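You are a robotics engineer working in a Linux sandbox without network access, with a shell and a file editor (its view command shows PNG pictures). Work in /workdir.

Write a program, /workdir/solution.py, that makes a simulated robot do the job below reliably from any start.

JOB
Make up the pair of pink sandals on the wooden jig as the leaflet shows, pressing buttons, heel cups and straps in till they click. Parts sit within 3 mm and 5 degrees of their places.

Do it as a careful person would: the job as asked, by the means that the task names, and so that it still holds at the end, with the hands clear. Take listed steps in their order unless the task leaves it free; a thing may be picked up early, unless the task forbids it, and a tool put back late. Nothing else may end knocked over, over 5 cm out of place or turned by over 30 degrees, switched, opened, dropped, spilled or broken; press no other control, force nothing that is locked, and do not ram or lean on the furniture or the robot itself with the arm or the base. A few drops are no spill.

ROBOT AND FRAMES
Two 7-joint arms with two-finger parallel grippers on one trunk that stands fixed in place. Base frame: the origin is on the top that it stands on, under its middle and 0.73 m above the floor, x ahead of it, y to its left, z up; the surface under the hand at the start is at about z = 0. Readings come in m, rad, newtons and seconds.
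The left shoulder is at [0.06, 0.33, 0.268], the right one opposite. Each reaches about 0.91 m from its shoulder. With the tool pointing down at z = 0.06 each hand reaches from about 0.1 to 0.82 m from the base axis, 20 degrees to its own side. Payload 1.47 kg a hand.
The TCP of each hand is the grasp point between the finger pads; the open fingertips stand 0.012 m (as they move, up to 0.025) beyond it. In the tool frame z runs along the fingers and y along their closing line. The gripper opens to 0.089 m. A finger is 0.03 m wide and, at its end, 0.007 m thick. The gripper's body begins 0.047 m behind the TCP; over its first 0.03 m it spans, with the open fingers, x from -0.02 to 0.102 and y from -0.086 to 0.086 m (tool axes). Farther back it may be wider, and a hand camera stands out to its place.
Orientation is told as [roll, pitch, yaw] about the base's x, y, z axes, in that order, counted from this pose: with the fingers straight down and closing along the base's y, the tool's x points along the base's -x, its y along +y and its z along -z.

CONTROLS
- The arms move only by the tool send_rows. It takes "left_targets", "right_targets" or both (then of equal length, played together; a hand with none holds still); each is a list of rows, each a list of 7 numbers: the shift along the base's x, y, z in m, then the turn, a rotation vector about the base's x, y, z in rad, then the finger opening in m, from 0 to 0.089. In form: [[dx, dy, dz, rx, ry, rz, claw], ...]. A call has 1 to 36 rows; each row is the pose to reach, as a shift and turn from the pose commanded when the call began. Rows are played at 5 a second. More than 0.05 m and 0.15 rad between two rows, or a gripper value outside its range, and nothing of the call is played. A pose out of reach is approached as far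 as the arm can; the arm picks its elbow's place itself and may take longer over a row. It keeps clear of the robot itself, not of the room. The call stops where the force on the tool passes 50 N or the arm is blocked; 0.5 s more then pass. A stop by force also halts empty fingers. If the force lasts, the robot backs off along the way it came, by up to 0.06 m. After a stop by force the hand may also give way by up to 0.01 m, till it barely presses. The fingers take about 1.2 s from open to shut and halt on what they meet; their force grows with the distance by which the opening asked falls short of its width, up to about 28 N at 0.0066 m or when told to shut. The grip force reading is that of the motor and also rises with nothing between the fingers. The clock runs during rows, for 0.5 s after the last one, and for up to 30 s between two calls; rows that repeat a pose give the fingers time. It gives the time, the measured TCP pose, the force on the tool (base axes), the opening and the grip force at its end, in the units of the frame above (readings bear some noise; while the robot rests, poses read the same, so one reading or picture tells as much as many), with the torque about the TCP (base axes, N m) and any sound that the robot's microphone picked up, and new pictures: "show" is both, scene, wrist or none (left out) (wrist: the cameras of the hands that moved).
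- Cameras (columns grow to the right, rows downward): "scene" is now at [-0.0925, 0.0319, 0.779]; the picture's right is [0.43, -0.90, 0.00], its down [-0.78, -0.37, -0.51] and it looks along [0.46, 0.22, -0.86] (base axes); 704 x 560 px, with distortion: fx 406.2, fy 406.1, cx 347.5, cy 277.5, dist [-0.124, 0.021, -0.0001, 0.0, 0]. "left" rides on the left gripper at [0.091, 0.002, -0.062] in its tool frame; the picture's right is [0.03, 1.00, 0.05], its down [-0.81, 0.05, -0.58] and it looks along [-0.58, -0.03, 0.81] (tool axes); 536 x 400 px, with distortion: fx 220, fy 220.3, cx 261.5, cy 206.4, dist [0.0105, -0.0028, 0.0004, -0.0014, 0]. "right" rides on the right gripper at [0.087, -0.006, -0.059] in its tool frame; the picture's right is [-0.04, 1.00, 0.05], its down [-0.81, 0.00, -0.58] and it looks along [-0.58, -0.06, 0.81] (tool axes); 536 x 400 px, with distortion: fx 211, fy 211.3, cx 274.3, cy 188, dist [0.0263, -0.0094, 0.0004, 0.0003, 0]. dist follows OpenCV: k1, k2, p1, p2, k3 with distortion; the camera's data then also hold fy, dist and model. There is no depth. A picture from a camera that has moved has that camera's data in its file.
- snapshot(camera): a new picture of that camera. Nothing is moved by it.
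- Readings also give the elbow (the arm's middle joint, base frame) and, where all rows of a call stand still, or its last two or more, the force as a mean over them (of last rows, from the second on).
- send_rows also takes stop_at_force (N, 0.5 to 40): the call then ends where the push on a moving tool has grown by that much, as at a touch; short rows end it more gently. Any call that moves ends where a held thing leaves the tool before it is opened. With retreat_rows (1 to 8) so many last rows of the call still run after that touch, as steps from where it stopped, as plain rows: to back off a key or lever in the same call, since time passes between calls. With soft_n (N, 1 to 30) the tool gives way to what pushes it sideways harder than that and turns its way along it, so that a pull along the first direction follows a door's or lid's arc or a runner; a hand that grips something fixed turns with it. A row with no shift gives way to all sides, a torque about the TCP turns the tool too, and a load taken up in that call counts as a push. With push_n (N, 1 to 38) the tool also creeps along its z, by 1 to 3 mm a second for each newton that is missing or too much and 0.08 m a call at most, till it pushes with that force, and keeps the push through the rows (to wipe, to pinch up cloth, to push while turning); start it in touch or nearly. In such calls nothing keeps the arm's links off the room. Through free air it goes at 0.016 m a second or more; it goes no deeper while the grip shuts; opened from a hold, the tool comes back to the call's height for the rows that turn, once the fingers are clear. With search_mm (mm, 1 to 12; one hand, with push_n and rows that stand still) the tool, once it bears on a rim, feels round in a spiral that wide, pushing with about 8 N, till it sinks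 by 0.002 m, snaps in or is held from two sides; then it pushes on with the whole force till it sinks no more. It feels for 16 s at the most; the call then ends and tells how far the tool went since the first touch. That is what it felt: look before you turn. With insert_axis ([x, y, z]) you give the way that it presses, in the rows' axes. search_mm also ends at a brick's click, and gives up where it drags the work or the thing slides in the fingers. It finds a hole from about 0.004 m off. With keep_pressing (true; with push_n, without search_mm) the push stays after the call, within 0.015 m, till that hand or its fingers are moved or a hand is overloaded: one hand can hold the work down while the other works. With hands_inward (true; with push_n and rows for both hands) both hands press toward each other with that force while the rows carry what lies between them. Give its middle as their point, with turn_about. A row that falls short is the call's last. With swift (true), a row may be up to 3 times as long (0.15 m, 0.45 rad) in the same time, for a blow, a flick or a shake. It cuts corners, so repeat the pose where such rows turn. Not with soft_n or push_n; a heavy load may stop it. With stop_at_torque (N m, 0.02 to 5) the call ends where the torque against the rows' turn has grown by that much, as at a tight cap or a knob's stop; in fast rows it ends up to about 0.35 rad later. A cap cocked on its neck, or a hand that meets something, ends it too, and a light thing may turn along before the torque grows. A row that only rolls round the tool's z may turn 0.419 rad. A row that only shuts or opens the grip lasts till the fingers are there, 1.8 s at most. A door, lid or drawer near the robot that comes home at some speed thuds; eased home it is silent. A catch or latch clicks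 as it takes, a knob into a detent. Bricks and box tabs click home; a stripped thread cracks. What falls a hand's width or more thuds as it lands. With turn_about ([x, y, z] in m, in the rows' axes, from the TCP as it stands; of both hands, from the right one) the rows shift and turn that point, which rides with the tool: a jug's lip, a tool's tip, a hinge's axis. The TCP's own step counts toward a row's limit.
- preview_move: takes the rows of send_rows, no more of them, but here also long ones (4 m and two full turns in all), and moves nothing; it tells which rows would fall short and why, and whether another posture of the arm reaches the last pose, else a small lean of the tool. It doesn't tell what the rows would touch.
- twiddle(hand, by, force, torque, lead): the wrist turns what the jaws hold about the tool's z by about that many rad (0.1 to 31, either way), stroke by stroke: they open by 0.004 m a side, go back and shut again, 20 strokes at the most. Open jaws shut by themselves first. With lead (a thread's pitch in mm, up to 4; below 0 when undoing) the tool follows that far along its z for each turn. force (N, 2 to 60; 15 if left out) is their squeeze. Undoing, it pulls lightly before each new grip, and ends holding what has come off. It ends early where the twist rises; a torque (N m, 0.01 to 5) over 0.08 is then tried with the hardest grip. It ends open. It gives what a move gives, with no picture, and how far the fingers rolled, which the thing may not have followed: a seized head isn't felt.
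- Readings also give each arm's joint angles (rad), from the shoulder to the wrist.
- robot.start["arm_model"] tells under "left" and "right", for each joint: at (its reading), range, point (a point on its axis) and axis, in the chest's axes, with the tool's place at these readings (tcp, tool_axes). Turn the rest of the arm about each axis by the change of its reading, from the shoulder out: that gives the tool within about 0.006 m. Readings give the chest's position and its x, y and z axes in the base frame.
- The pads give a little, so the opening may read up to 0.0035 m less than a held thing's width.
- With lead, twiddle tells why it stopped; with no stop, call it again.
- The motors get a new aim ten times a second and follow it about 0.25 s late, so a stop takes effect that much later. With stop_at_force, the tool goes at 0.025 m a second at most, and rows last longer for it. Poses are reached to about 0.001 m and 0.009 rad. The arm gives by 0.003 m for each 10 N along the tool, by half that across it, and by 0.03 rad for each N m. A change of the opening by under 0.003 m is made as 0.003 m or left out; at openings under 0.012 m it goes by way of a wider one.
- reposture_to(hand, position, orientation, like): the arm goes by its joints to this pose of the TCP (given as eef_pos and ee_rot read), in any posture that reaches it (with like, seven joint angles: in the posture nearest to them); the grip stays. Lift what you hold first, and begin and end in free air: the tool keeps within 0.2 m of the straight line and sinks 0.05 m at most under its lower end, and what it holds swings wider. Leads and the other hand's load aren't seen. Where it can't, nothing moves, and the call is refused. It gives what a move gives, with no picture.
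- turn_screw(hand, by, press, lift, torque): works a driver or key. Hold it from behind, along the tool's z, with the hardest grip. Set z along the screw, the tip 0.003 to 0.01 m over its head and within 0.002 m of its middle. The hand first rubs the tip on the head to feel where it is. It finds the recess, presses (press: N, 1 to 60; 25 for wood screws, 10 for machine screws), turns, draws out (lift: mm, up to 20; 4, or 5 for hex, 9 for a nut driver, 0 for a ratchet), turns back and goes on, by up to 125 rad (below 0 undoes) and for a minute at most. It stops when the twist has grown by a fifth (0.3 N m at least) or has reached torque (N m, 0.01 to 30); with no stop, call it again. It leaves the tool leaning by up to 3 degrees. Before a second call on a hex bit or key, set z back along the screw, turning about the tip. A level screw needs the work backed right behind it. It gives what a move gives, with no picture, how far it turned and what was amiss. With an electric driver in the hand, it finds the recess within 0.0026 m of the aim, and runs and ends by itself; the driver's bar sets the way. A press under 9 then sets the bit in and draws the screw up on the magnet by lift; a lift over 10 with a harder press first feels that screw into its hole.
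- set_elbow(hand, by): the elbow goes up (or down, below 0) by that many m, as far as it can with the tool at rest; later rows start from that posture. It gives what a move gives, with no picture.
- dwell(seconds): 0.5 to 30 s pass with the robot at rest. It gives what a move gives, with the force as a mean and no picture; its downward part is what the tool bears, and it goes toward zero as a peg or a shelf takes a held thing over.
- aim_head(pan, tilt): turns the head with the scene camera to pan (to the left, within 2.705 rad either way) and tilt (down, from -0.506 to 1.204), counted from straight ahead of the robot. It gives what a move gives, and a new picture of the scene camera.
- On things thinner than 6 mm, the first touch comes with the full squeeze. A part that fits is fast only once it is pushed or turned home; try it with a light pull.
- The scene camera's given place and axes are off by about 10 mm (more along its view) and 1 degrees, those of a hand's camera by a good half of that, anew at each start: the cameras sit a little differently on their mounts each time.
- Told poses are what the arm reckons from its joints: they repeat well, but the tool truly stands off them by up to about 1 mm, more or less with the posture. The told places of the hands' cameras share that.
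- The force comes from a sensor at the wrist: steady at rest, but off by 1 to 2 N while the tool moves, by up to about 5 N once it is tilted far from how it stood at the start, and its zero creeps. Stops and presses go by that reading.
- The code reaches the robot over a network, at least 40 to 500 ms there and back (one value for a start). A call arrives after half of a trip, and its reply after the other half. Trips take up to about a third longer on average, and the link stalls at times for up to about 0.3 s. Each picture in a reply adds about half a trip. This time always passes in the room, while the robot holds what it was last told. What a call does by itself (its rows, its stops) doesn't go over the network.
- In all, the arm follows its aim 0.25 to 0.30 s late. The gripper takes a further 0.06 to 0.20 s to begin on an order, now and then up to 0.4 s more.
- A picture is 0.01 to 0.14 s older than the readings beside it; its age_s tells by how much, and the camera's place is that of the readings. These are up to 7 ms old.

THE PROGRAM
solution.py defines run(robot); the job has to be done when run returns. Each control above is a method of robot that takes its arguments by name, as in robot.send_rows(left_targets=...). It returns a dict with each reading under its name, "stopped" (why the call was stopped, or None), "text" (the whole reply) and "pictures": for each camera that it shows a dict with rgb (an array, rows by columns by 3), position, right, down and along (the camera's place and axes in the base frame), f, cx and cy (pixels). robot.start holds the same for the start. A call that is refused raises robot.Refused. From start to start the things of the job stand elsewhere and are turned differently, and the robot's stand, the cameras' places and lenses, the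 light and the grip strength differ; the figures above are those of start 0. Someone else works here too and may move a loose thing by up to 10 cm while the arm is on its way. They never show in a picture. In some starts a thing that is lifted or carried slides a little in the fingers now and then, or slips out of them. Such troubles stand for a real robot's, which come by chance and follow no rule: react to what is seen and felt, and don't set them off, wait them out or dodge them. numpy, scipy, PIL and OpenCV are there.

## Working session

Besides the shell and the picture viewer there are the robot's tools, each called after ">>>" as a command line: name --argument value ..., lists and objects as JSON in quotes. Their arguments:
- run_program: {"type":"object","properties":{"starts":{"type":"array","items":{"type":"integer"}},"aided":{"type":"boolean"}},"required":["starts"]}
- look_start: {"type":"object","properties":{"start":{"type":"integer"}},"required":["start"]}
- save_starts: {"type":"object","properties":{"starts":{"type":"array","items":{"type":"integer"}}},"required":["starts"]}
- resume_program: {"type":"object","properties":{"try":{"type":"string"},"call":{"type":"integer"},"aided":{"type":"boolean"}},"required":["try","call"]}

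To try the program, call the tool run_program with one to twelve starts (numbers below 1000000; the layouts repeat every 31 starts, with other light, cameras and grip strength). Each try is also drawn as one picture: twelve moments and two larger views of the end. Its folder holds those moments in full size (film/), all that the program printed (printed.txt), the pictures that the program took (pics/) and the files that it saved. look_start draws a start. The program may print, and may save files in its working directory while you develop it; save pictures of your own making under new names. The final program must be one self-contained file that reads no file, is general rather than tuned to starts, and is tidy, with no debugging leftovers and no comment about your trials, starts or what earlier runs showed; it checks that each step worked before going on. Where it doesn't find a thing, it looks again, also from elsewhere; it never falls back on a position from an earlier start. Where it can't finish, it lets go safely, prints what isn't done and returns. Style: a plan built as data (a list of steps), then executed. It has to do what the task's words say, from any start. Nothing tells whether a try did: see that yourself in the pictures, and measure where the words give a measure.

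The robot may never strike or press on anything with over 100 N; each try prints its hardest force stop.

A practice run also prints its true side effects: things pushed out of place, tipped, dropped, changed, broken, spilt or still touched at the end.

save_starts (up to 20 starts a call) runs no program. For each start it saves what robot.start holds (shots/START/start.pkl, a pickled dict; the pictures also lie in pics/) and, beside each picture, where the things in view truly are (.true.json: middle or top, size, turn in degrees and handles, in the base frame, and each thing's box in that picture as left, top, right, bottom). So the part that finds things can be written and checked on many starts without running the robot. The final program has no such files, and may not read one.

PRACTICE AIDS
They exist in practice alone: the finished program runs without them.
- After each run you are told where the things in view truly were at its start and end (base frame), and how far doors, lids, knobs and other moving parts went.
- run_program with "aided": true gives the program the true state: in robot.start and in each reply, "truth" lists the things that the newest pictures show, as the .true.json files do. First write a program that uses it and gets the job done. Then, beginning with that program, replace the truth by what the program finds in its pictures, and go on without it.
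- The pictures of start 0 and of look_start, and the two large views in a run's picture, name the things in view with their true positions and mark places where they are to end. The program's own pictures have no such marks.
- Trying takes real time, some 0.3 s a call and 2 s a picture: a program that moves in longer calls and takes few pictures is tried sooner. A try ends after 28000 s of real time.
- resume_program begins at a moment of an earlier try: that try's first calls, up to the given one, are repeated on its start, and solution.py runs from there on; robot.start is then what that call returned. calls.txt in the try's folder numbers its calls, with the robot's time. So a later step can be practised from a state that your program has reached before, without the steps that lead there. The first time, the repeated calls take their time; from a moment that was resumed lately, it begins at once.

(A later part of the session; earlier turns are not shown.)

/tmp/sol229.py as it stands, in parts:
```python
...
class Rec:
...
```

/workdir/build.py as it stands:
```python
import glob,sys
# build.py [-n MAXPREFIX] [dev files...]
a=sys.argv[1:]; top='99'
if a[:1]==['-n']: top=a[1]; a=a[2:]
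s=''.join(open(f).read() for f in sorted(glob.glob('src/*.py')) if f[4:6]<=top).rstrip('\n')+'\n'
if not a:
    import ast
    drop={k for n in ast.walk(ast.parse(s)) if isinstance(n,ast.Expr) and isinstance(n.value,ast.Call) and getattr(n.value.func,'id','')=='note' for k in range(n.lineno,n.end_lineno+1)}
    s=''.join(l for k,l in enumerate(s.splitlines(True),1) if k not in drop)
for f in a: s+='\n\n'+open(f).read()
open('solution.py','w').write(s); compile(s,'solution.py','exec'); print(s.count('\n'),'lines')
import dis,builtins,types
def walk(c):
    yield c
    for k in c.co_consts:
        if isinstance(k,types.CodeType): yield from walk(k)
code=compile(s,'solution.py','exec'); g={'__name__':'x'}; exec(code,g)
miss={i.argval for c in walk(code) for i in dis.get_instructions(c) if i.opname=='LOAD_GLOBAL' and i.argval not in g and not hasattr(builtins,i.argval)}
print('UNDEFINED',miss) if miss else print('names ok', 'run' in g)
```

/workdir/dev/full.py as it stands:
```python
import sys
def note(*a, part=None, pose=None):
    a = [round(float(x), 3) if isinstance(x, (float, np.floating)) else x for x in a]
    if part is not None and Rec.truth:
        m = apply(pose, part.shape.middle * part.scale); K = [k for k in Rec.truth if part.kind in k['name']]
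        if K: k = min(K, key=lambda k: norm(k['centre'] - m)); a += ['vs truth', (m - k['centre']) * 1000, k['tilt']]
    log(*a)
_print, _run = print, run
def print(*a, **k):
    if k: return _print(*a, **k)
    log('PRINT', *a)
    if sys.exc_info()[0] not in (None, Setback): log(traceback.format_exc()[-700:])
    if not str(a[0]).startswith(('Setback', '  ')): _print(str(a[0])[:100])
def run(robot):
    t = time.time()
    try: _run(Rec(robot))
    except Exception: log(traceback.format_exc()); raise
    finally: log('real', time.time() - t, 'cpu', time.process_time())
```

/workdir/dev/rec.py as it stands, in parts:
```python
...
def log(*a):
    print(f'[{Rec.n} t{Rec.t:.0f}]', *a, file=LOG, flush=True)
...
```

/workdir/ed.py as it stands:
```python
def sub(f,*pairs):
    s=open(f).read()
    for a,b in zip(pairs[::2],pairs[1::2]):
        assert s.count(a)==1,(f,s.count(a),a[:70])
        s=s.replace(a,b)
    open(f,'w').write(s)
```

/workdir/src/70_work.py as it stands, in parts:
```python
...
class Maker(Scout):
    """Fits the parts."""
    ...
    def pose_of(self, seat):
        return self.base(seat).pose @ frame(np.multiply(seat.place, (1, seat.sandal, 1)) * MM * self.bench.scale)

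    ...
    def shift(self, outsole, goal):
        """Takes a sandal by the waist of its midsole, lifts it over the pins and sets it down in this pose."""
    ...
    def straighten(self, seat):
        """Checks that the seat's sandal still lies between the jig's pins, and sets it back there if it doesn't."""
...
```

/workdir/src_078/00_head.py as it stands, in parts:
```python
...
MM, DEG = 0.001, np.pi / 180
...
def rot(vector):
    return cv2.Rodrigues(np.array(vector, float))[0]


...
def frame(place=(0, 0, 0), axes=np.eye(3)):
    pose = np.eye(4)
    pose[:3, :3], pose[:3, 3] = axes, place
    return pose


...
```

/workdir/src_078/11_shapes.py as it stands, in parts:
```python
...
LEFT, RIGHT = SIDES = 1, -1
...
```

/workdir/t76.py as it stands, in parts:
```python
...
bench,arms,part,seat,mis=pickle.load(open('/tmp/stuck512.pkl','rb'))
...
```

```bash
cd /workdir && cat ends.py ends2.py; python ends.py 078; sed -n 262,290p src/70_work.py; cat src/50_bench.py
```

```text
import glob,sys,cv2,numpy as np
ims=[]
for r in sorted(glob.glob(f'runs/{sys.argv[1]}_*')):
    im=cv2.imread(sorted(glob.glob(r+'/pics/*.png'),key=lambda f:int(f.split('/')[-1].split('_')[0]))[-1])[:330]
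    cv2.putText(im,r[-3:],(4,20),0,.7,(0,255,255),2);ims.append(im)
ims+=[ims[0]*0]*(-len(ims)%3)
cv2.imwrite('v/a.png',np.vstack([np.hstack(ims[i:i+3]) for i in range(0,len(ims),3)]))
import glob,sys,cv2,numpy as np
ims=[]
for r in sorted(glob.glob(f'runs/{sys.argv[1]}_*')):
    F=sorted(glob.glob(r+'/pics/*.png'),key=lambda f:int(f.split('/')[-1].split('_')[0]));best=(-1,)
    for f in F[len(F)*45//100:]:
        im=cv2.imread(f);b,g,rr=np.log(cv2.blur(im,(3,3))+10.).transpose(2,0,1)
        n,lab,st,c=cv2.connectedComponentsWithStats(((g-rr>.42)&(abs(b-g)<.22)).astype('u1'))
        ok=[k for k in range(1,n) if st[k,4]>60 and np.median((rr-b)[(cv2.dilate((lab==k).astype('u1'),np.ones((13,13)))>0)&(lab!=k)])>0.02]
        a=sorted(st[ok,4])[::-1]
        if len(a)>=4 and a[3]>best[0]: best=(a[3],im,f)
    im=cv2.resize(best[1],(402,300)) if best[0]>0 else np.zeros((300,402,3),'u1')
    cv2.putText(im,r[-3:],(4,20),0,.7,(0,255,255),2);ims.append(im)
ims+=[ims[0]*0]*(-len(ims)%4)
cv2.imwrite('v/a.png',np.vstack([np.hstack(ims[i:i+4]) for i in range(0,len(ims),4)]))
        raise Setback(f"no loose {seat.kind} is to be seen")

    def place(self, seat):
        """Brings a part onto its seat."""
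        part = self.choose(seat)
        for _ in range(5):
            if self.misfit(part, seat) < 3 * MM:
                part.seat = seat
                return
            planner = Planner(self.bench, self.arms, part, self.mishaps)
            transfer = planner.transfer(self.pose_of(seat))
            failures = sum(norm(tool[:3, 3] - part.middle) < 0.08 for _, tool in self.mishaps)
            if (not transfer or failures % 4 == 3) and (stroke := planner.stroke()):
                self.slide(part, stroke)
                raise self.astray(part, "had to be pushed into the open")
            if not transfer:
                raise self.astray(part, "leaves no room for a grip")
            note("transfer", part.kind, transfer.arm.name, transfer.final, transfer.cost, part.middle, transfer.target[:3, 3], transfer.width,
                 np.arccos(-(transfer.pose @ transfer.grip)[2, 2]) / DEG, np.arccos(-(transfer.target @ transfer.grip)[2, 2] * .9999999) / DEG)
            self.mishaps.append((transfer.arm, transfer.pose @ transfer.grip))
            self.pick(part, transfer)
            self.mishaps.pop()
            if transfer.final:
                self.insert(seat, inv(self.pose_of(seat)) @ transfer.target)
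                return
            self.set_down(transfer.target)
        raise Setback(f"the {part.kind} didn't come to lie as needed")

    def verify(self, arm, part, least, slack=1):
# ---------------------------------------------------------------- the bench

KIT = Counter({("button", 0): 4, **{(kind, 0): 2 for kind in UPPERS},
               **{key: 1 for key in itertools.product(SOLES, SIDES)}})
WORK_AREA = (-0.1, -0.65), (0.98, 1.078)
WALL_GAP, CLUTTER_HEIGHT = 0.045, 0.06
MARGINS = SNUG, NEAR, WIDE = 0, 0.0075, 0.02


class Bench:
    """The jig, the racks, the parts that have been found, and a chart of everything else.

    For each cell, the chart has the height of what stands there (heights) or may stand there (doubts),
    whether a part can be put down there (usable), and how likely a dropped one would be lost (hazards).
    """

    def __init__(self, jig, parts):
        self.jig, self.parts, self.racks = jig, parts, []
        self.scale, self.table = jig.scale, jig.pose[2, 3]
        self.grid = Grid((-0.7, -1.1), (0.5, 1.1), 0.0025, self.jig.pose)
        self.places = self.grid.places(np.stack(np.indices(self.grid.size), -1))
        self.heights = np.zeros(self.grid.size, np.float32)
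        self.doubts = self.usable = self.hazards = self.heights

    @property
    def missing(self):
        return KIT - Counter((part.kind, part.side) for part in self.parts)

    def lacks(self, kinds):
        return any(kind in kinds for kind, _ in self.missing)

    def admit(self, found, least):
        """Adds those of the found parts that are missing, the surest first."""
        for part in sorted(found, key=lambda part: -part.score):
            twice = any(other.kind == part.kind and norm(other.middle - part.middle) < 0.012 for other in self.parts)
            if part.score > least and (part.kind, part.side) in self.missing and not twice:
                self.parts.append(part)

    def take_stock(self, views, low, high):
        """Adds those missing parts that the views show between two corners."""
        found = []
        for level in LEVELS:
            if self.lacks(SOLES):
                found += find_soles(views, low, high, self.jig, self.parts, *level)
                self.admit(found, SURE)
        for material, kinds in COLOURED.items():
            search = find_small_parts(views, material, low, high, self.jig, self.parts)
            while self.lacks(kinds) and (part := next(search, None)):
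                found.append(part)
                if part.skin[:, 2].min() < self.table + 0.016:  # one that seems to float may be a trick of the views
                    self.admit([part], SURE)
        self.admit(found, LIKELY)

    def clutter(self, views, known):
        """The cells that don't look like the bare top, although none of the known things is in the way."""
        votes, weights = 0, 1e-6
        for view in views:
            colours, weight = view.flatten(np.dstack([view.rgb, cover(view, known)]), self.grid, 0.006)
            red, green, blue = np.log(colours[..., :3] + 10).transpose(2, 0, 1)
            weight = cv2.erode(weight ** 3 * (colours[..., 3] == 0), None)
            smooth = cv2.morphologyEx(green, cv2.MORPH_GRADIENT, np.ones((3, 3))) < 0.15
            votes, weights = votes + weight * smooth * (np.hypot(red - green, blue - green) < 0.22), weights + weight
        strange = ndimage.binary_closing((votes / weights < 0.3) & (weights > 0.01), iterations=2)
        return ndimage.binary_opening(strange, iterations=4)

    def chart(self, views, arms):
        """Charts the racks, other loose things, and the leaflets that lean in a row against the wall."""
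        self.racks, leaflet = find_racks(views, self.jig), find_leaflet(views, self.jig)
        clutter = self.clutter(views, self.parts + self.racks + [self.jig, leaflet])
        for part in self.parts + self.racks:
            clutter &= ~self.grid.hull(part.skin)
        depth, width, top = np.multiply(LEAFLET_SIZE, MM * leaflet.scale)
        x, y, _ = apply(inv(leaflet.pose), self.places).transpose(2, 0, 1)
        own = (x / depth).clip(0, 1) * top * (abs(y) < width / 2 + self.grid.step)
        x, y, _ = apply(inv(self.jig.pose), self.places).transpose(2, 0, 1)
        x -= (inv(self.jig.pose) @ leaflet.pose)[0, 3]
        middles = np.array([part.middle for part in self.parts + [self.jig]])
        spread = abs(apply(inv(self.jig.pose), middles)[:, 1]).max() + 0.1
        others = (x / depth).clip(0, 1) * top * (abs(y) > spread)
        self.heights = np.maximum.reduce([own, others, (x > depth + WALL_GAP) | (abs(y) > abs(y).max() - 0.01)])
        self.doubts = CLUTTER_HEIGHT * clutter * (own == 0)
        self.hazards = ndimage.gaussian_filter(1.0 * ((x > 0) | clutter | (abs(y) > spread)), 0.075 / self.grid.step)
        self.usable = self.grid.hull(np.vstack([middles] + [arm.shoulder for arm in arms])) & (abs(y) < spread - 0.1)

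    def on(self, seat):
        return next((part for part in self.parts if part.seat == seat), None)

    def on_jig(self, part):
        return (abs(apply(inv(self.jig.pose), part.middle)[:2]) < np.multiply(JIG_SIZE, MM * self.scale / 2)).all()

    def confirm(self, views, part, least, slack=1):
        """Whether the views show the part about where it is thought to be; if so, its pose is put right."""
        screens = [other.triangles for other in self.parts if other is not part
                   and norm(other.middle - part.middle) < other.shape.radius + part.shape.radius + 0.05]
        lean = 0.001 if part.kind in (*SOLES, "jig") else 0.01
        slack = (.003, .003, .0004 * slack, lean * slack, lean * slack, .04 * (part.kind != "button"), 0)
        fits = [Fit(views, part.shape, part.pose, part.scale, slack, spans, screens) for spans in (SPANS, SPANS[2:])]
        fit = max(fits, key=lambda fit: fit.score)
        note("confirm", part.kind, fit.score, fit.count, gap(fit.pose, part.pose) * 1000, part=part, pose=fit.pose)
        if fit.score < least or fit.count < 12:
            return False
        if part.kind == "button":
            seen = Part(part.kind, 0, fit)
            if button_by_hole(views, seen, screens) is not seen:
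                return False
        part.pose = fit.pose
        return True


class Relief:
    """How high the bench is everywhere, with all parts on it but one, and that grown by some margins."""

    def __init__(self, bench, without=None):
        self.bench, heights = bench, np.zeros(bench.grid.size, np.float32)
        triangles = np.vstack([part.triangles for part in [bench.jig, *bench.racks, *bench.parts]
                               if part is not without])
        triangles = triangles[np.argsort(triangles[..., 2].max(1))]
        for corners, top in zip(bench.grid.cells(triangles)[..., ::-1].copy(), triangles[..., 2].max(1)):
            cv2.fillConvexPoly(heights, corners, top - bench.table)
        heights = np.maximum(heights, bench.heights).astype(np.float32)
        self.levels = {}
        for margin, doubt in zip(MARGINS, (0, 0.4, 1)):
            disc = cv2.getStructuringElement(cv2.MORPH_ELLIPSE, (2 * round(margin / bench.grid.step) + 1,) * 2)
            self.levels[margin] = cv2.dilate(np.maximum(heights, doubt * bench.doubts, dtype=np.float32), disc)

    def sunk(self, points, margin):
        """For each set of points, how deep the deepest lies in the relief."""
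        cells = self.bench.grid.cells(points)
        return (self.levels[margin][cells[..., 0], cells[..., 1]] - points[..., 2]).max(-1) + self.bench.table

    def free_spots(self, radius, arms, count):
        """Places spread over the bare top, each with at least this much room around it."""
        taken = (self.levels[NEAR] > MM) | (arms[0].intrusion(self.bench.places[:, :, None]) > -0.04)
        room = ndimage.distance_transform_edt(~taken) * self.bench.grid.step * self.bench.usable
        merit = np.where(room > radius, room.clip(0, radius + 0.04), -np.inf)
        merit -= 0.1 * norm(self.bench.places - self.bench.jig.middle, axis=2)
        spots = []
        while len(spots) < count and np.isfinite(merit.max()):
            spots.append(self.bench.places.reshape(-1, 3)[merit.argmax()])
            merit[norm(self.bench.places - spots[-1], axis=2) < 0.08] = -np.inf
        return spots
```

View /workdir/v/a.png

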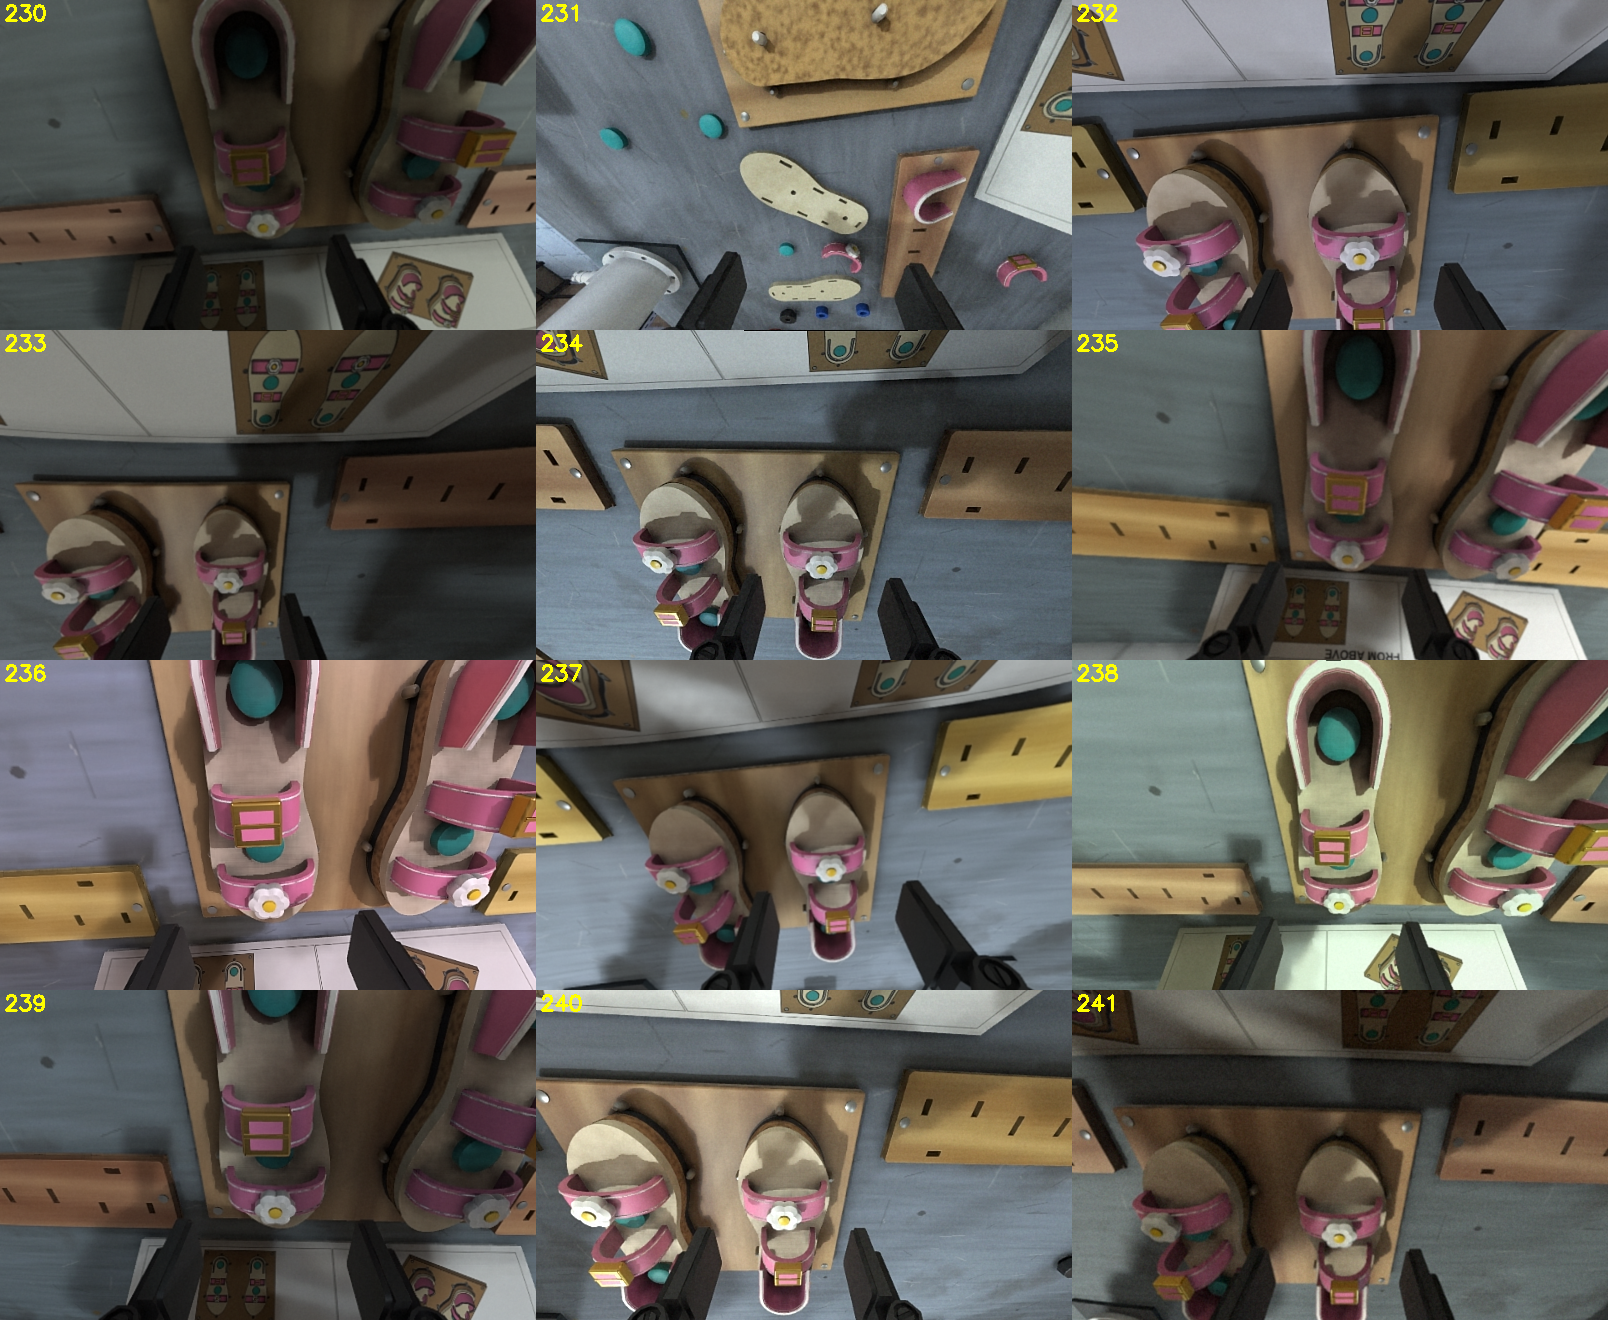

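```bash
cd /workdir && ls runs | grep -E '^070' && for r in 070_start222 070_start223; do echo $r; grep '=====' runs/$r/log.txt | cut -c1-70 | awk '{printf "%s %s %s %s; ", $1,$4,$6,$9}'; echo; done; cat src/20_arm.py
```

```text
070_start212
070_start215
070_start217
070_start221
070_start222
070_start223
070_start224
070_start225
070_start226
070_start227
070_start228
070_start229
070_start222
[0 place outsole left; [121 place outsole left; [152 place outsole right; [187 place midsole left; [220 place midsole right; [253 place footbed left; [284 place footbed right; [344 place button left; [399 press button left; [406 place button left; [435 press button left; [442 place button right; [502 press button right; [509 place button right; [533 press button right; [540 place heel the; [589 press heel the; [598 place heel the; [644 press heel the; [652 place buckle the; [727 press buckle the; [737 place buckle the; [815 press buckle the; [825 place flower the; [849 press flower the; [856 place flower the; [912 press flower the; 
070_start223
[0 place outsole left; [116 place outsole left; [146 place outsole right; [177 place midsole left; [205 place midsole right; [233 place footbed left; [266 place footbed right; [301 place button left; [328 press button left; [338 place button left; [384 press button left; [391 place button right; [449 press button right; [460 place button right; [506 press button right; [514 place heel the; [541 press heel the; [548 place heel the; [575 press heel the; [583 place buckle the; [637 press buckle the; [644 place buckle the; [693 press buckle the; [701 place flower the; [769 press flower the; [779 place flower the; [847 press flower the; 
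# ---------------------------------------------------------------- arms

DOWN = np.diag([-1.0, 1.0, -1.0])
WRIST = 0.247  # from the TCP back to the wrist's knuckle
SAG = 0.05  # how far the elbow may sink on the way
HOUSING = 0.1  # how far the elbow's housing stands out along its axis
GIVE = 0.27 * MM  # how far the wrist yields to each newton along the tool
JOINT_GIVE = np.array([0.75, 0.8, 1.6, 1.6, 1.6, 1, 0]) * 1e-3  # how far the joints yield to each newton metre


class Setback(Exception):
    """An action did not go as it should; the step is begun again from a fresh look."""


def flipped(joints):
    """Whether the wrist is turned over, so that it bulges out beyond the hand."""
    return joints[5] < 0 and abs(joints[4]) > np.pi / 2


def plain(joints):
    """Of the two sets of shoulder angles for one posture, that with the upper arm less rolled."""
    other = np.r_[wrapped(joints[:3] * (1, -1, 1) + (np.pi, 0, np.pi)), joints[3:]]
    return other if abs(joints[2]) > np.pi / 2 else joints


class Arm:
    """One arm with its camera. Poses are true ones: the readings, corrected by the calibration."""

    def __init__(self, robot, name):
        self.robot, self.name = robot, name
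        start = robot.start
        chest = frame(start["chest position"], np.array(start["chest axes"]).T)
        model = start["arm_model"][name]
        self.zero, self.limits = np.array(model["at"]), np.array(model["range"]).T + [[0.07], [-0.07]]
        self.pivots, self.axes = apply(chest, model["point"]), unit(model["axis"] @ chest[:3, :3].T)
        self.home = chest @ frame(model["tcp"], rot(rotvec(np.array(model["tool_axes"]).T)))
        self.shoulder = self.pivots[0]
        self.joint_errors, self.gains = np.zeros(7), np.ones(3, np.float32)
        self.clicks = self.losses = self.free_readings = 0
        self.read(start)
        self.aim, self.claw = self.told, min(self.opening, WIDE_OPEN)
        self.mount = self.told_mount = inv(self.told) @ told_camera(start["pictures"][name])

    def read(self, reply):
        self.joints = np.array(reply[self.name + "_joint angles"])
        turn = Rotation.from_euler("xyz", reply[self.name + "_ee_rot"]).as_matrix()
        self.told = frame(reply[self.name + "_eef_pos"], turn @ DOWN)
        self.opening, self.squeeze = reply[self.name + "_width"], reply[self.name + "_gripper_force"]
        self.force = np.array(reply[self.name + "_ft_force"])
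        self.stopped = reply["stopped"] or ("the arm fell short" if "out of reach" in reply["text"] else None)
        self.clicks += any(sound in str(reply.get("heard")) for sound in ("snap", "click"))
        self.losses += "left the tool" in str(self.stopped)

    @property
    def pose(self):
        return nudged(self.told, self.chain(self.joints)[2] @ self.joint_errors)

    def chain(self, joints):
        """The tool's pose, the joints' places and the Jacobian at these joint angles."""
        turn, shift, pivots, axes = np.eye(3), np.zeros(3), np.zeros((7, 3)), np.zeros((7, 3))
        for k in range(7):
            pivots[k], axes[k] = turn @ self.pivots[k] + shift, turn @ self.axes[k]
            turn = turn @ rot(self.axes[k] * (joints[k] - self.zero[k]))
            shift = pivots[k] - turn @ self.pivots[k]
        tool = frame(shift, turn) @ self.home
        return tool, pivots, np.r_[np.cross(axes, tool[:3, 3] - pivots).T, axes.T]

    def solve(self, goal, joints):
        """Joint angles for the goal, found from the given ones with the elbow kept up; or None."""
        low, high = self.limits
        joints = np.clip(plain(joints), low, high)
        for count in range(40):
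            tool, _, jacobian = self.chain(joints)
            weights = np.array([1, 1, 1, .2, .2, .2])
            error, jacobian = gap(goal, tool) * weights, jacobian * weights[:, None]
            wish = -0.5 * joints[2] * np.eye(7)[2] * (count < 20)
            for _ in range(2):
                step = wish + jacobian.T @ np.linalg.solve(jacobian @ jacobian.T + 1e-4 * np.eye(6),
                                                           error - jacobian @ wish)
                held = ((joints <= low) & (step < 0)) | ((joints >= high) & (step > 0))
                jacobian[:, held] = 0
            if abs(step).max() < 0.002:
                break
            joints = np.clip(joints + step * min(1, 0.5 / abs(step).max()), low, high)
        return joints if norm(error) < 0.001 else None

    def strain(self, tools):
        """A rough cost of each tool pose: the arm stretched or folded, or the wrist near the end of its roll."""
        axis = tools[..., :3, 2]
        knuckle = tools[..., :3, 3] - WRIST * axis - self.shoulder
        outward = unit(knuckle * (1, 1, 0))
        outward = unit(outward - axis * (outward * axis).sum(-1, keepdims=True))
        span, roll = norm(knuckle - 0.076 * outward, axis=-1), (tools[..., :3, 0] * outward).sum(-1)
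        return (np.interp(span, (0.155, 0.182, 0.26, 0.56, 0.655), (3, 0.6, 0, 0, 0.6), np.inf, np.inf)
                + np.interp(roll, (-0.98, -0.85), (0.6, 0)))

    def intrusion(self, points):
        """For each set of points on this hand, how deep the deepest lies in the head's post or an arm's stand."""
        other_arm = self.shoulder[:2] * (1, -1), np.interp(points[..., 2], (0.1, 0.18), (0.065, 0.125))
        posts = (self.shoulder[:2], 0.065), ((0, 0), 0.06), other_arm
        return np.max([(radius - norm(points[..., :2] - place, axis=-1)).max(-1) for place, radius in posts], 0)

    def posture(self, goal):
        """Comfortable joint angles for the goal, or None."""
        if np.isinf(self.strain(goal)):
            return None
        heading = bearing(apply(goal, -Z * WRIST) - self.shoulder)
        seed = np.array([heading * self.axes[0, 2], 0.2, 0, 2, 0, 1.2, 0])
        roll = wrapped(bearing(goal[:3, 0]) - bearing(self.chain(seed)[0][:3, 0]))
        roll *= np.sign(self.chain(seed)[2][5, 6])
        rolls = [roll] if abs(roll) < 2.2 else [roll, roll - np.sign(roll) * 2 * np.pi]
        found = [self.solve(goal, np.r_[seed[:6], roll]) for roll in rolls]
        found = [q for q in found if q is not None and q[3] > 0.62 and abs(q[4]) < 2.2 and not flipped(q)]
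        return min(found, key=lambda q: abs(q[2]) + 0.06 * abs(q[6] - self.joints[6]), default=None)

    def curves(self, goal, joints):
        """Two ways to the goal: level, with the tool turning about the vertical, and the way of the joints."""
        if (start := self.solve(self.pose, self.joints)) is None:
            start = plain(self.joints)
        count = int(max(abs(joints - start).max() / 0.08, norm(gap(goal, self.pose)[:3]) / 0.016)) + 3
        jointed = np.array([self.pose] + [self.chain(q)[0] for q in np.linspace(start, joints, count)[1:-1]] + [goal])
        yaw = sum(gap(b, a)[5] for a, b in itertools.pairwise(jointed))
        *_, sine, cosine = Rotation.from_rotvec(gap(goal, self.pose)[3:]).as_quat()
        yaw += wrapped(2 * np.arctan2(sine, cosine) - yaw)
        tilt, level = rotvec(rot(-Z * yaw) @ goal[:3, :3] @ self.pose[:3, :3].T), jointed.copy()
        level[:, :3, :3] = [rot(Z * yaw * share) @ rot(tilt * share) for share in np.linspace(0, 1, count)]
        level[:, :3, :3] @= self.pose[:3, :3]
        level[:, :3, 3] += WRIST * (level - jointed)[:, :3, 2]
        level[:, 2, 3] = np.linspace(self.pose[2, 3], goal[2, 3], count)
        return level, jointed

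    def aims(self, legs, pace):
        """Aims at even steps along each leg, which is a pose to go straight to or a curve of poses."""
        error = self.chain(self.joints)[2] @ self.joint_errors
        aims = [self.aim]
        for leg in legs:
            knots = [aims[-1]] + [nudged(pose, -error) for pose in np.reshape(leg, (-1, 4, 4))]
            steps = np.array([gap(b, a) for a, b in itertools.pairwise(knots)])
            lengths = np.maximum(norm(steps[:, :3], axis=1) / pace, norm(steps[:, 3:], axis=1) / 0.145) + 1e-6
            ends = np.r_[0, np.cumsum(lengths)]
            for station in np.linspace(0, ends[-1], int(ends[-1]) + 2)[1:]:
                k = np.searchsorted(ends, station) - 1
                aims.append(nudged(knots[k], steps[k] * (station - ends[k]) / lengths[k]))
        return aims[1:] or aims

    def rows(self, aims):
        """The aims as the robot takes them; turns count on beyond a half turn."""
        rows, last = [], np.zeros(3)
        for aim in aims:
            shift, turn = np.split(gap(aim, self.aim), 2)
            last = turn - 2 * np.pi * unit(turn) * (norm(turn - last) > np.pi)
            rows.append([*shift.tolist(), *last.tolist(), self.claw])
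        return {self.name + "_targets": rows}

    def move(self, *legs, claw=None, pace=0.048, rest=0, **options):
        """Moves along the legs, then stands for rest rows; tells whether it got through without a stop."""
        if claw is not None:
            self.claw = float(np.clip(claw, 0, WIDE_OPEN))
        aims = self.aims(legs, pace)
        return self.play(aims + aims[-1:] * rest, **options)

    def play(self, aims, **options):
        for first in range(0, len(aims), 36):
            batch = aims[first:first + 36]
            self.read(self.robot.send_rows(**self.rows(batch), **options))
            self.track(batch[-1])
            if self.stopped:
                return False
        return True

    def track(self, aim):
        """Keeps up with the commanded pose, which the robot doesn't tell: a mean of where the free tool stands."""
        lag = gap(self.told, aim)
        if self.stopped or norm((lag - self.yielding(self.force))[:3]) > 0.006:
            self.aim, self.free_readings = nudged(self.told, -self.yielding(self.force)), 0
        elif norm(self.force) < 3:
            self.free_readings += 1
            self.aim = nudged(aim, lag / min(self.free_readings, 5))
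        else:
            self.aim = aim

    def yielding(self, force):
        """The step by which the tool gives way to a force."""
        jacobian, axis = self.chain(self.joints)[2], self.told[:3, 2]
        return jacobian @ (JOINT_GIVE * (force @ jacobian[:3])) + np.r_[GIVE * (force @ axis) * axis, 0, 0, 0]

    def shifted(self, by, push=0):
        """A leg that moves the commanded pose by a vector, and then on so as to push down so many newtons harder."""
        goal = nudged(self.aim, gap(self.pose, self.told) + np.r_[by, 0, 0, 0])
        return [goal, nudged(goal, self.yielding(-Z * push))]

    def dab(self, leg):
        """Goes along the leg and, after a moment, straight back."""
        aims = self.aims([leg], 0.012)
        self.play([*aims, aims[-1], self.aim])

    def settle(self, goal):
        """Goes to a goal close by, and makes up for what the joints fall short of it sideways."""
        through = self.move(goal, pace=0.01)
        for _ in range(3):
            miss = gap(goal, self.pose)[:3] * (1, 1, 0)
            through = through and (norm(miss) < 0.4 * MM or self.move(self.shifted(0.8 * miss)))
        if not through:
            raise Setback(self.stopped)

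    def sag(self, joints):
        """How far the elbow is below the highest place that it could swing to."""
        pivots = self.chain(joints)[1] - self.shoulder
        line = unit(pivots[5])
        spoke = pivots[3] - line * (pivots[3] @ line)
        return norm(spoke) * norm(line[:2]) - spoke[2]

    def raise_elbow(self):
        if (sag := self.sag(self.joints)) > SAG / 2:
            self.read(self.robot.set_elbow(hand=self.name, by=float(sag)))
            self.track(self.aim)

    def course(self, aims):
        """The postures in which the arm will come to the aims, one after the other."""
        joints, postures = self.joints, []
        for aim in aims:
            for _ in range(2):
                tool, _, jacobian = self.chain(joints)
                joints = joints + np.linalg.pinv(jacobian, 1e-3) @ gap(aim, tool)
            postures.append(joints)
        return postures

    def stretch(self, postures):
        """The postures up to that in which the elbow, which drifts on the way, needs raising."""
        limit = self.sag(self.joints) + SAG
        return postures[:next((k for k, joints in enumerate(postures, 1) if self.sag(joints) > limit), None)]

    def cruise(self, legs, pace):
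        """Goes along the legs for one stretch; tells whether it arrived."""
        aims = self.aims(legs, pace)
        count = len(self.stretch(self.course(aims)))
        if not self.play(aims[:count]):
            raise Setback(self.stopped)
        return count == len(aims)

    def can_follow(self, *legs):
        aims = self.aims(legs, 0.048)
        return "fall short" not in self.robot.preview_move(**self.rows(aims[::-(len(aims) // 36 + 1)][::-1]))["text"]

    def keeps_posture(self, legs, joints):
        """Whether the legs neither let the elbow droop onto the bench nor turn the wrist over, unless that is meant."""
        postures = self.course(self.aims(legs, 0.048))
        tool, pivots, jacobian = self.chain(last := self.stretch(postures)[-1])
        droops = self.sag(last) > 1.5 * SAG and tool[2, 3] < 0.2 and pivots[3, 2] - HOUSING * jacobian[5, 3] < 0.29
        return not droops and (flipped(joints) or not flipped(postures[-1]))

    def reposture(self, goal, joints):
        """Goes to the goal by the joints, into the posture nearest to the given one."""
        angles = Rotation.from_matrix(goal[:3, :3] @ DOWN).as_euler("xyz")
        self.read(self.robot.reposture_to(hand=self.name, position=goal[:3, 3].tolist(),
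                                          orientation=angles.tolist(), like=joints.tolist()))
        self.aim, self.free_readings = goal, 2

    def swing(self, goal, joints):
        """Changes the posture; if need be in steps with the upper arm nearly plumb, where the shoulder turns freely."""
        try:
            self.reposture(goal, joints)
        except self.robot.Refused:
            first, last = ((q[0], np.copysign(0.2, q[1]), q[2], 1.6, 0, 1.7, q[6]) for q in (self.joints, joints))
            for between in np.linspace(first, last, 6):
                self.reposture(self.chain(between)[0], between)
            self.reposture(goal, joints)

    def lookout(self, heading, distance, turn, lean, height):
        """A tool pose by its place about the arm's stand; angles are in degrees."""
        place = self.shoulder * (1, 1, 0) + rot(Z * heading * DEG) @ (distance, 0, height)
        return frame(place, rot(Z * (heading + turn) * DEG) @ rot(Y * lean * DEG) @ DOWN)

    def aloft(self, pose, height):
        """The pose lifted to a height, upright, and at an easy distance from the arm's stand."""
        place = self.shoulder + 0.36 * unit((apply(pose, -0.2 * Z) - self.shoulder) * (1, 1, 0))
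        return at_height(frame(place, levelling(-pose[:3, 2]) @ pose[:3, :3]), height)

    def facing(self, target, distance, yaw, lean):
        """The tool pose in which the camera looks at the target, leaning from straight down toward yaw."""
        axis = self.mount[:3, 2]
        turn = rot(Z * yaw) @ rot(Y * (np.arctan2(-axis[0], axis[2]) - lean)) @ DOWN
        return frame(target - turn @ apply(self.mount, Z * distance), turn)

    def look(self):
        return View(self, self.robot.snapshot(camera=self.name)["pictures"][self.name])
```

```bash
cd /workdir && export OMP_NUM_THREADS=1 && python - <<'E'
from ed import sub
sub('dev/full.py','def note(*a, part=None, pose=None):\n','''def note(*a, part=None, pose=None, dump=None):
    if dump is not None:
        views, shape, screens, nest, scale, others = dump
        vs = [{k: v for k, v in w.__dict__.items() if k not in ('arm', 'hand')} for w in views]
        pickle.dump((vs, shape.makings, screens, nest, scale, [(p.kind, p.side, p.pose, bool(p.seat)) for p in others], Rec.truth), open(f'dump{Rec.n}.pkl', 'wb')); return
''')
E
cat src/25_view.py | sed -n 1,110p; time python mkres.py 070_start223 233 99
```

```text
# ---------------------------------------------------------------- pictures and calibration

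def told_camera(picture):
    return frame(picture["position"], rot(rotvec(np.c_[picture["right"], picture["down"], picture["along"]])))


class Grid:
    """Square cells between two corners in the xy plane of a pose; x runs along the first index."""

    def __init__(self, low, high, step, pose=np.eye(4)):
        self.pose, self.step = pose @ frame((*low, 0)), step
        self.size = tuple(round((b - a) / step) for a, b in zip(low, high))

    def places(self, cells):
        return cells * self.step @ self.pose[:3, :2].T + self.pose[:3, 3]

    def cells(self, places):
        cells = (places - self.pose[:3, 3]) @ self.pose[:3, :2] / self.step + 0.5
        return cells.astype(np.int32).clip(0, np.subtract(self.size, 1))

    def hull(self, places):
        """The cells that lie among these places."""
        corners = cv2.convexHull(self.cells(places)[:, ::-1].copy())
        return cv2.fillConvexPoly(np.zeros(self.size, np.uint8), corners, 1) > 0


class View:
    """A hand camera's picture, freed of lens distortion, and where it was taken from."""

    def __init__(self, arm, picture):
        self.arm, self.hand = arm, hand_shape(arm.opening)
        self.lens = np.array([[picture["f"], 0, picture["cx"] - 0.5],
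                              [0, picture.get("fy", picture["f"]), picture["cy"] - 0.5], [0, 0, 1]])
        height, width = picture["rgb"].shape[:2]
        warp = cv2.initUndistortRectifyMap(self.lens, np.array(picture.get("dist", np.zeros(5))), None,
                                           self.lens, (width, height), cv2.CV_32FC1)
        self.raw = cv2.remap(picture["rgb"], *warp, cv2.INTER_CUBIC, borderMode=cv2.BORDER_REPLICATE)
        self.filled = (warp[0] > 0) & (warp[0] < width - 1) & (warp[1] > 0) & (warp[1] < height - 1)
        self.told = told_camera(picture) @ inv(arm.told_mount)
        self.jacobian = arm.chain(arm.joints)[2]
        self.features = None
        self.update()

    def update(self):
        """Takes up the arm's present calibration."""
        self.tool = nudged(self.told, self.jacobian @ self.arm.joint_errors)
        self.pose = self.tool @ self.arm.mount
        self.eye = self.pose[:3, 3]
        self.rgb = cv2.GaussianBlur(self.raw * self.arm.gains, (0, 0), 0.6)
        free = self.filled & (self.shadow(self.hand, self.tool, 1) == 0)
        self.free = cv2.erode(free.astype(np.uint8), np.ones((5, 5)), borderValue=0)
        pixels = np.indices(free.shape)[::-1, 2::4, 2::4]
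        steepness = -unit(self.rays(pixels.reshape(2, -1).T))[:, 2].reshape(pixels.shape[1:]).astype(np.float32)
        self.steepness = (cv2.resize(steepness, free.shape[::-1]) - 0.3).clip(0) * self.free

    def project(self, points):
        seen = (points - self.eye) @ (self.pose[:3, :3] @ self.lens.T)
        return seen[..., :2] / np.maximum(seen[..., 2:], 1e-3)

    def rays(self, pixels):
        return np.c_[pixels, np.ones(len(pixels))] @ np.linalg.inv(self.lens).T @ self.pose[:3, :3].T

    def shows(self, pixels):
        shown = (pixels > 0).all(-1) & (pixels < np.array(self.free.shape[::-1]) - 1).all(-1)
        columns, rows = pixels[shown].round().astype(int).T
        shown[shown] = self.free[rows, columns] > 0
        return shown

    def flatten(self, image, grid, height=0):
        """An image of this view laid onto a grid, and how well the view shows each cell."""
        plane = grid.pose @ frame(Z * height)
        warp = self.lens @ (inv(self.pose) @ plane)[:3, [1, 0, 3]] * (grid.step, grid.step, 1)
        return [cv2.warpPerspective(layer, warp, grid.size[::-1], flags=cv2.INTER_LINEAR | cv2.WARP_INVERSE_MAP)
                for layer in (image, self.steepness)]

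    def tint(self, material):
        """For each pixel, from 0 to 1, how surely it has the material's colour."""
        red, green, blue = np.log(self.rgb + 10).transpose(2, 0, 1)
        red, blue = red - green, blue - green
        if material == "pink":
            return ((np.minimum(red + blue, 3 * (red - blue)) - 0.2) / 0.3).clip(0, 1)
        return ((-red - np.maximum(abs(blue + 0.03), 2.5 * blue) - 0.17) / 0.2).clip(0, 1)

    def shadow(self, shape, pose, scale):
        """The pixels that the shape would cover."""
        mask = np.zeros(self.raw.shape[:2], np.uint8)
        points = apply(pose, shape.points * scale)
        front = np.linalg.det((points - self.eye)[shape.faces]) < 0
        for corners in (self.project(points).clip(-2000, 2000) * 8).round().astype(np.int32)[shape.faces[front]]:
            cv2.fillConvexPoly(mask, corners, 1, shift=3)
        return mask


def balance_colours(arm, views):
    """Sets the camera's gains so that the bench top in front of the robot comes out a middle grey."""
    samples = [view.flatten(view.raw, Grid((0.05, -0.3), (0.5, 0.3), 0.005)) for view in views if view.arm is arm]
    levels = np.log(np.vstack([colours[weight > 0] for colours, weight in samples]) + 1.0)
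    hues = levels - levels.mean(1, keepdims=True)
    hue = np.median(hues, 0)
    for _ in range(5):
        hue = hues[np.argsort(norm(hues - hue, axis=1))[:len(hues) // 3]].mean(0)
    arm.gains = (100 / np.exp(hue + np.median(levels))).astype(np.float32)


def feature_tracks(views):
    """Spots seen in three views or more: for each sighting its view, its spot and its camera ray."""
    for view in views:
        if view.features is None:
            sift = cv2.SIFT_create(nfeatures=1000, contrastThreshold=0.012, enable_precise_upscale=True)
            spots, looks = sift.detectAndCompute(cv2.cvtColor(view.raw, cv2.COLOR_RGB2GRAY), view.free)
resume at 233 41760 place the footbed of the left sandal
real	0m38.370s
user	0m39.705s
sys	0m1.239s
```

```bash
cd /workdir && cat > dev/stack.py <<'E'
DISPLACE = {("footbed", LEFT): (LEFT, 6, -10, 10), ("button", LEFT): (RIGHT, -10, 8, -15), ("heel cup", LEFT): (LEFT, 0, 5, 18),
            ("buckle strap", LEFT): (RIGHT, 12, -5, 5), ("flower strap", RIGHT): (LEFT, -8, 6, -10)}
_place, _count, _init0 = Maker.place, Counter(), Maker.__init__
def _init1(s, robot):
    _init0(s, robot)
    for p in s.bench.parts: p.home = getattr(p, 'clicked', getattr(p, 'home', False))
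Maker.__init__ = _init1
def place(self, seat):
    key = (seat.kind, seat.sandal); _count[key] += 1
    if _count[key] == 1 and key in DISPLACE:
        sandal, dx, dy, yaw = DISPLACE[key]
        outsole = next(p for p in self.bench.parts if p.kind == 'outsole' and p.side == sandal)
        nest = self.pose_of(outsole.seat)
        log('##### check'); self.straighten(outsole.seat)
        log('##### displace', DISPLACE[key]); self.shift(outsole, nest @ frame((dx * MM, dy * MM, 0), rot(Z * yaw * DEG)))
        log('##### straighten'); self.straighten(outsole.seat); log('##### done')
    _place(self, seat)
Maker.place = place
E
python build.py dev/rec.py dev/full.py dev/state.py dev/stack.py
```

```text
2255 lines
names ok True
```

>>> resume_program --try "070_start223" --call 233 --aided true

```text
start 223: the program ran to its end; ended at 2233 s after 1700 calls; force stops 0; side effects: none; picture: runs/081_start223/film.png
truly, at the start (base frame, m): left black outsole middle [0.363, 0.556, 0.016], turned 14.0 degrees; left cork midsole middle [0.337, 0.671, 0.004], turned 3.0 degrees; left cream footbed middle [0.4, 0.761, 0.002], turned -11.0 degrees; right black outsole middle [0.323, 0.217, 0.016], turned 3.0 degrees; right cork midsole middle [0.303, 0.074, 0.004], turned -15.0 degrees; right cream footbed middle [0.232, -0.038, 0.002], turned 12.0 degrees; teal cushion button middle [0.203, 0.429, 0.003], turned -137.0 degrees; teal cushion button middle [0.161, 0.365, 0.003], turned 85.0 degrees; pink heel cup middle [0.506, 0.565, 0.023], turned -6.0 degrees; pink buckle strap middle [0.197, 0.571, 0.007], turned 74.0 degrees; pink flower strap middle [0.601, 0.655, 0.008], turned -111.0 degrees; teal cushion button middle [0.182,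 0.233, 0.003], turned 69.0 degrees; teal cushion button middle [0.254, 0.469, 0.003], turned 56.0 degrees; pink heel cup middle [0.539, -0.025, 0.019], turned 147.0 degrees; pink buckle strap middle [0.434, -0.068, 0.007], turned -2.0 degrees; pink flower strap middle [0.532, 0.091, 0.008], turned -97.0 degrees
truly, at the end (base frame, m): left black outsole middle [0.432, 0.427, 0.035], turned 25.0 degrees; left cork midsole middle [0.433, 0.427, 0.033], turned 25.0 degrees; left cream footbed middle [0.431, 0.428, 0.044], turned 25.0 degrees; right black outsole middle [0.401, 0.322, 0.03], turned -7.0 degrees; right cork midsole middle [0.401, 0.322, 0.027], turned -6.0 degrees; right cream footbed middle [0.401, 0.322, 0.038], turned -6.0 degrees; teal cushion button middle [0.447, 0.438, 0.053], turned 70.0 degrees; teal cushion button middle [0.418, 0.319, 0.048], turned 9.0 degrees; pink heel cup middle [0.445, 0.567, 0.019], turned 61.0 degrees; pink buckle strap middle [0.197, 0.571, 0.007], turned 74.0 degrees; pink flower strap middle [0.601, 0.655, 0.008], turned -111.0 degrees; teal cushion button middle [0.343, 0.328, 0.048], turned -36.0 degrees; teal cushion button middle [0.378, 0.406, 0.052], turned 75.0 degrees; pink heel cup middle [0.539, -0.025, 0.019], turned 147.0 degrees; pink buckle strap middle [0.434, -0.068, 0.007], turned -2.0 degrees; pink flower strap middle [0.532, 0.091, 0.008], turned -97.0 degrees
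Not done: place the heel cup of the left sandal; press the heel cup of the left sandal; place the he
```

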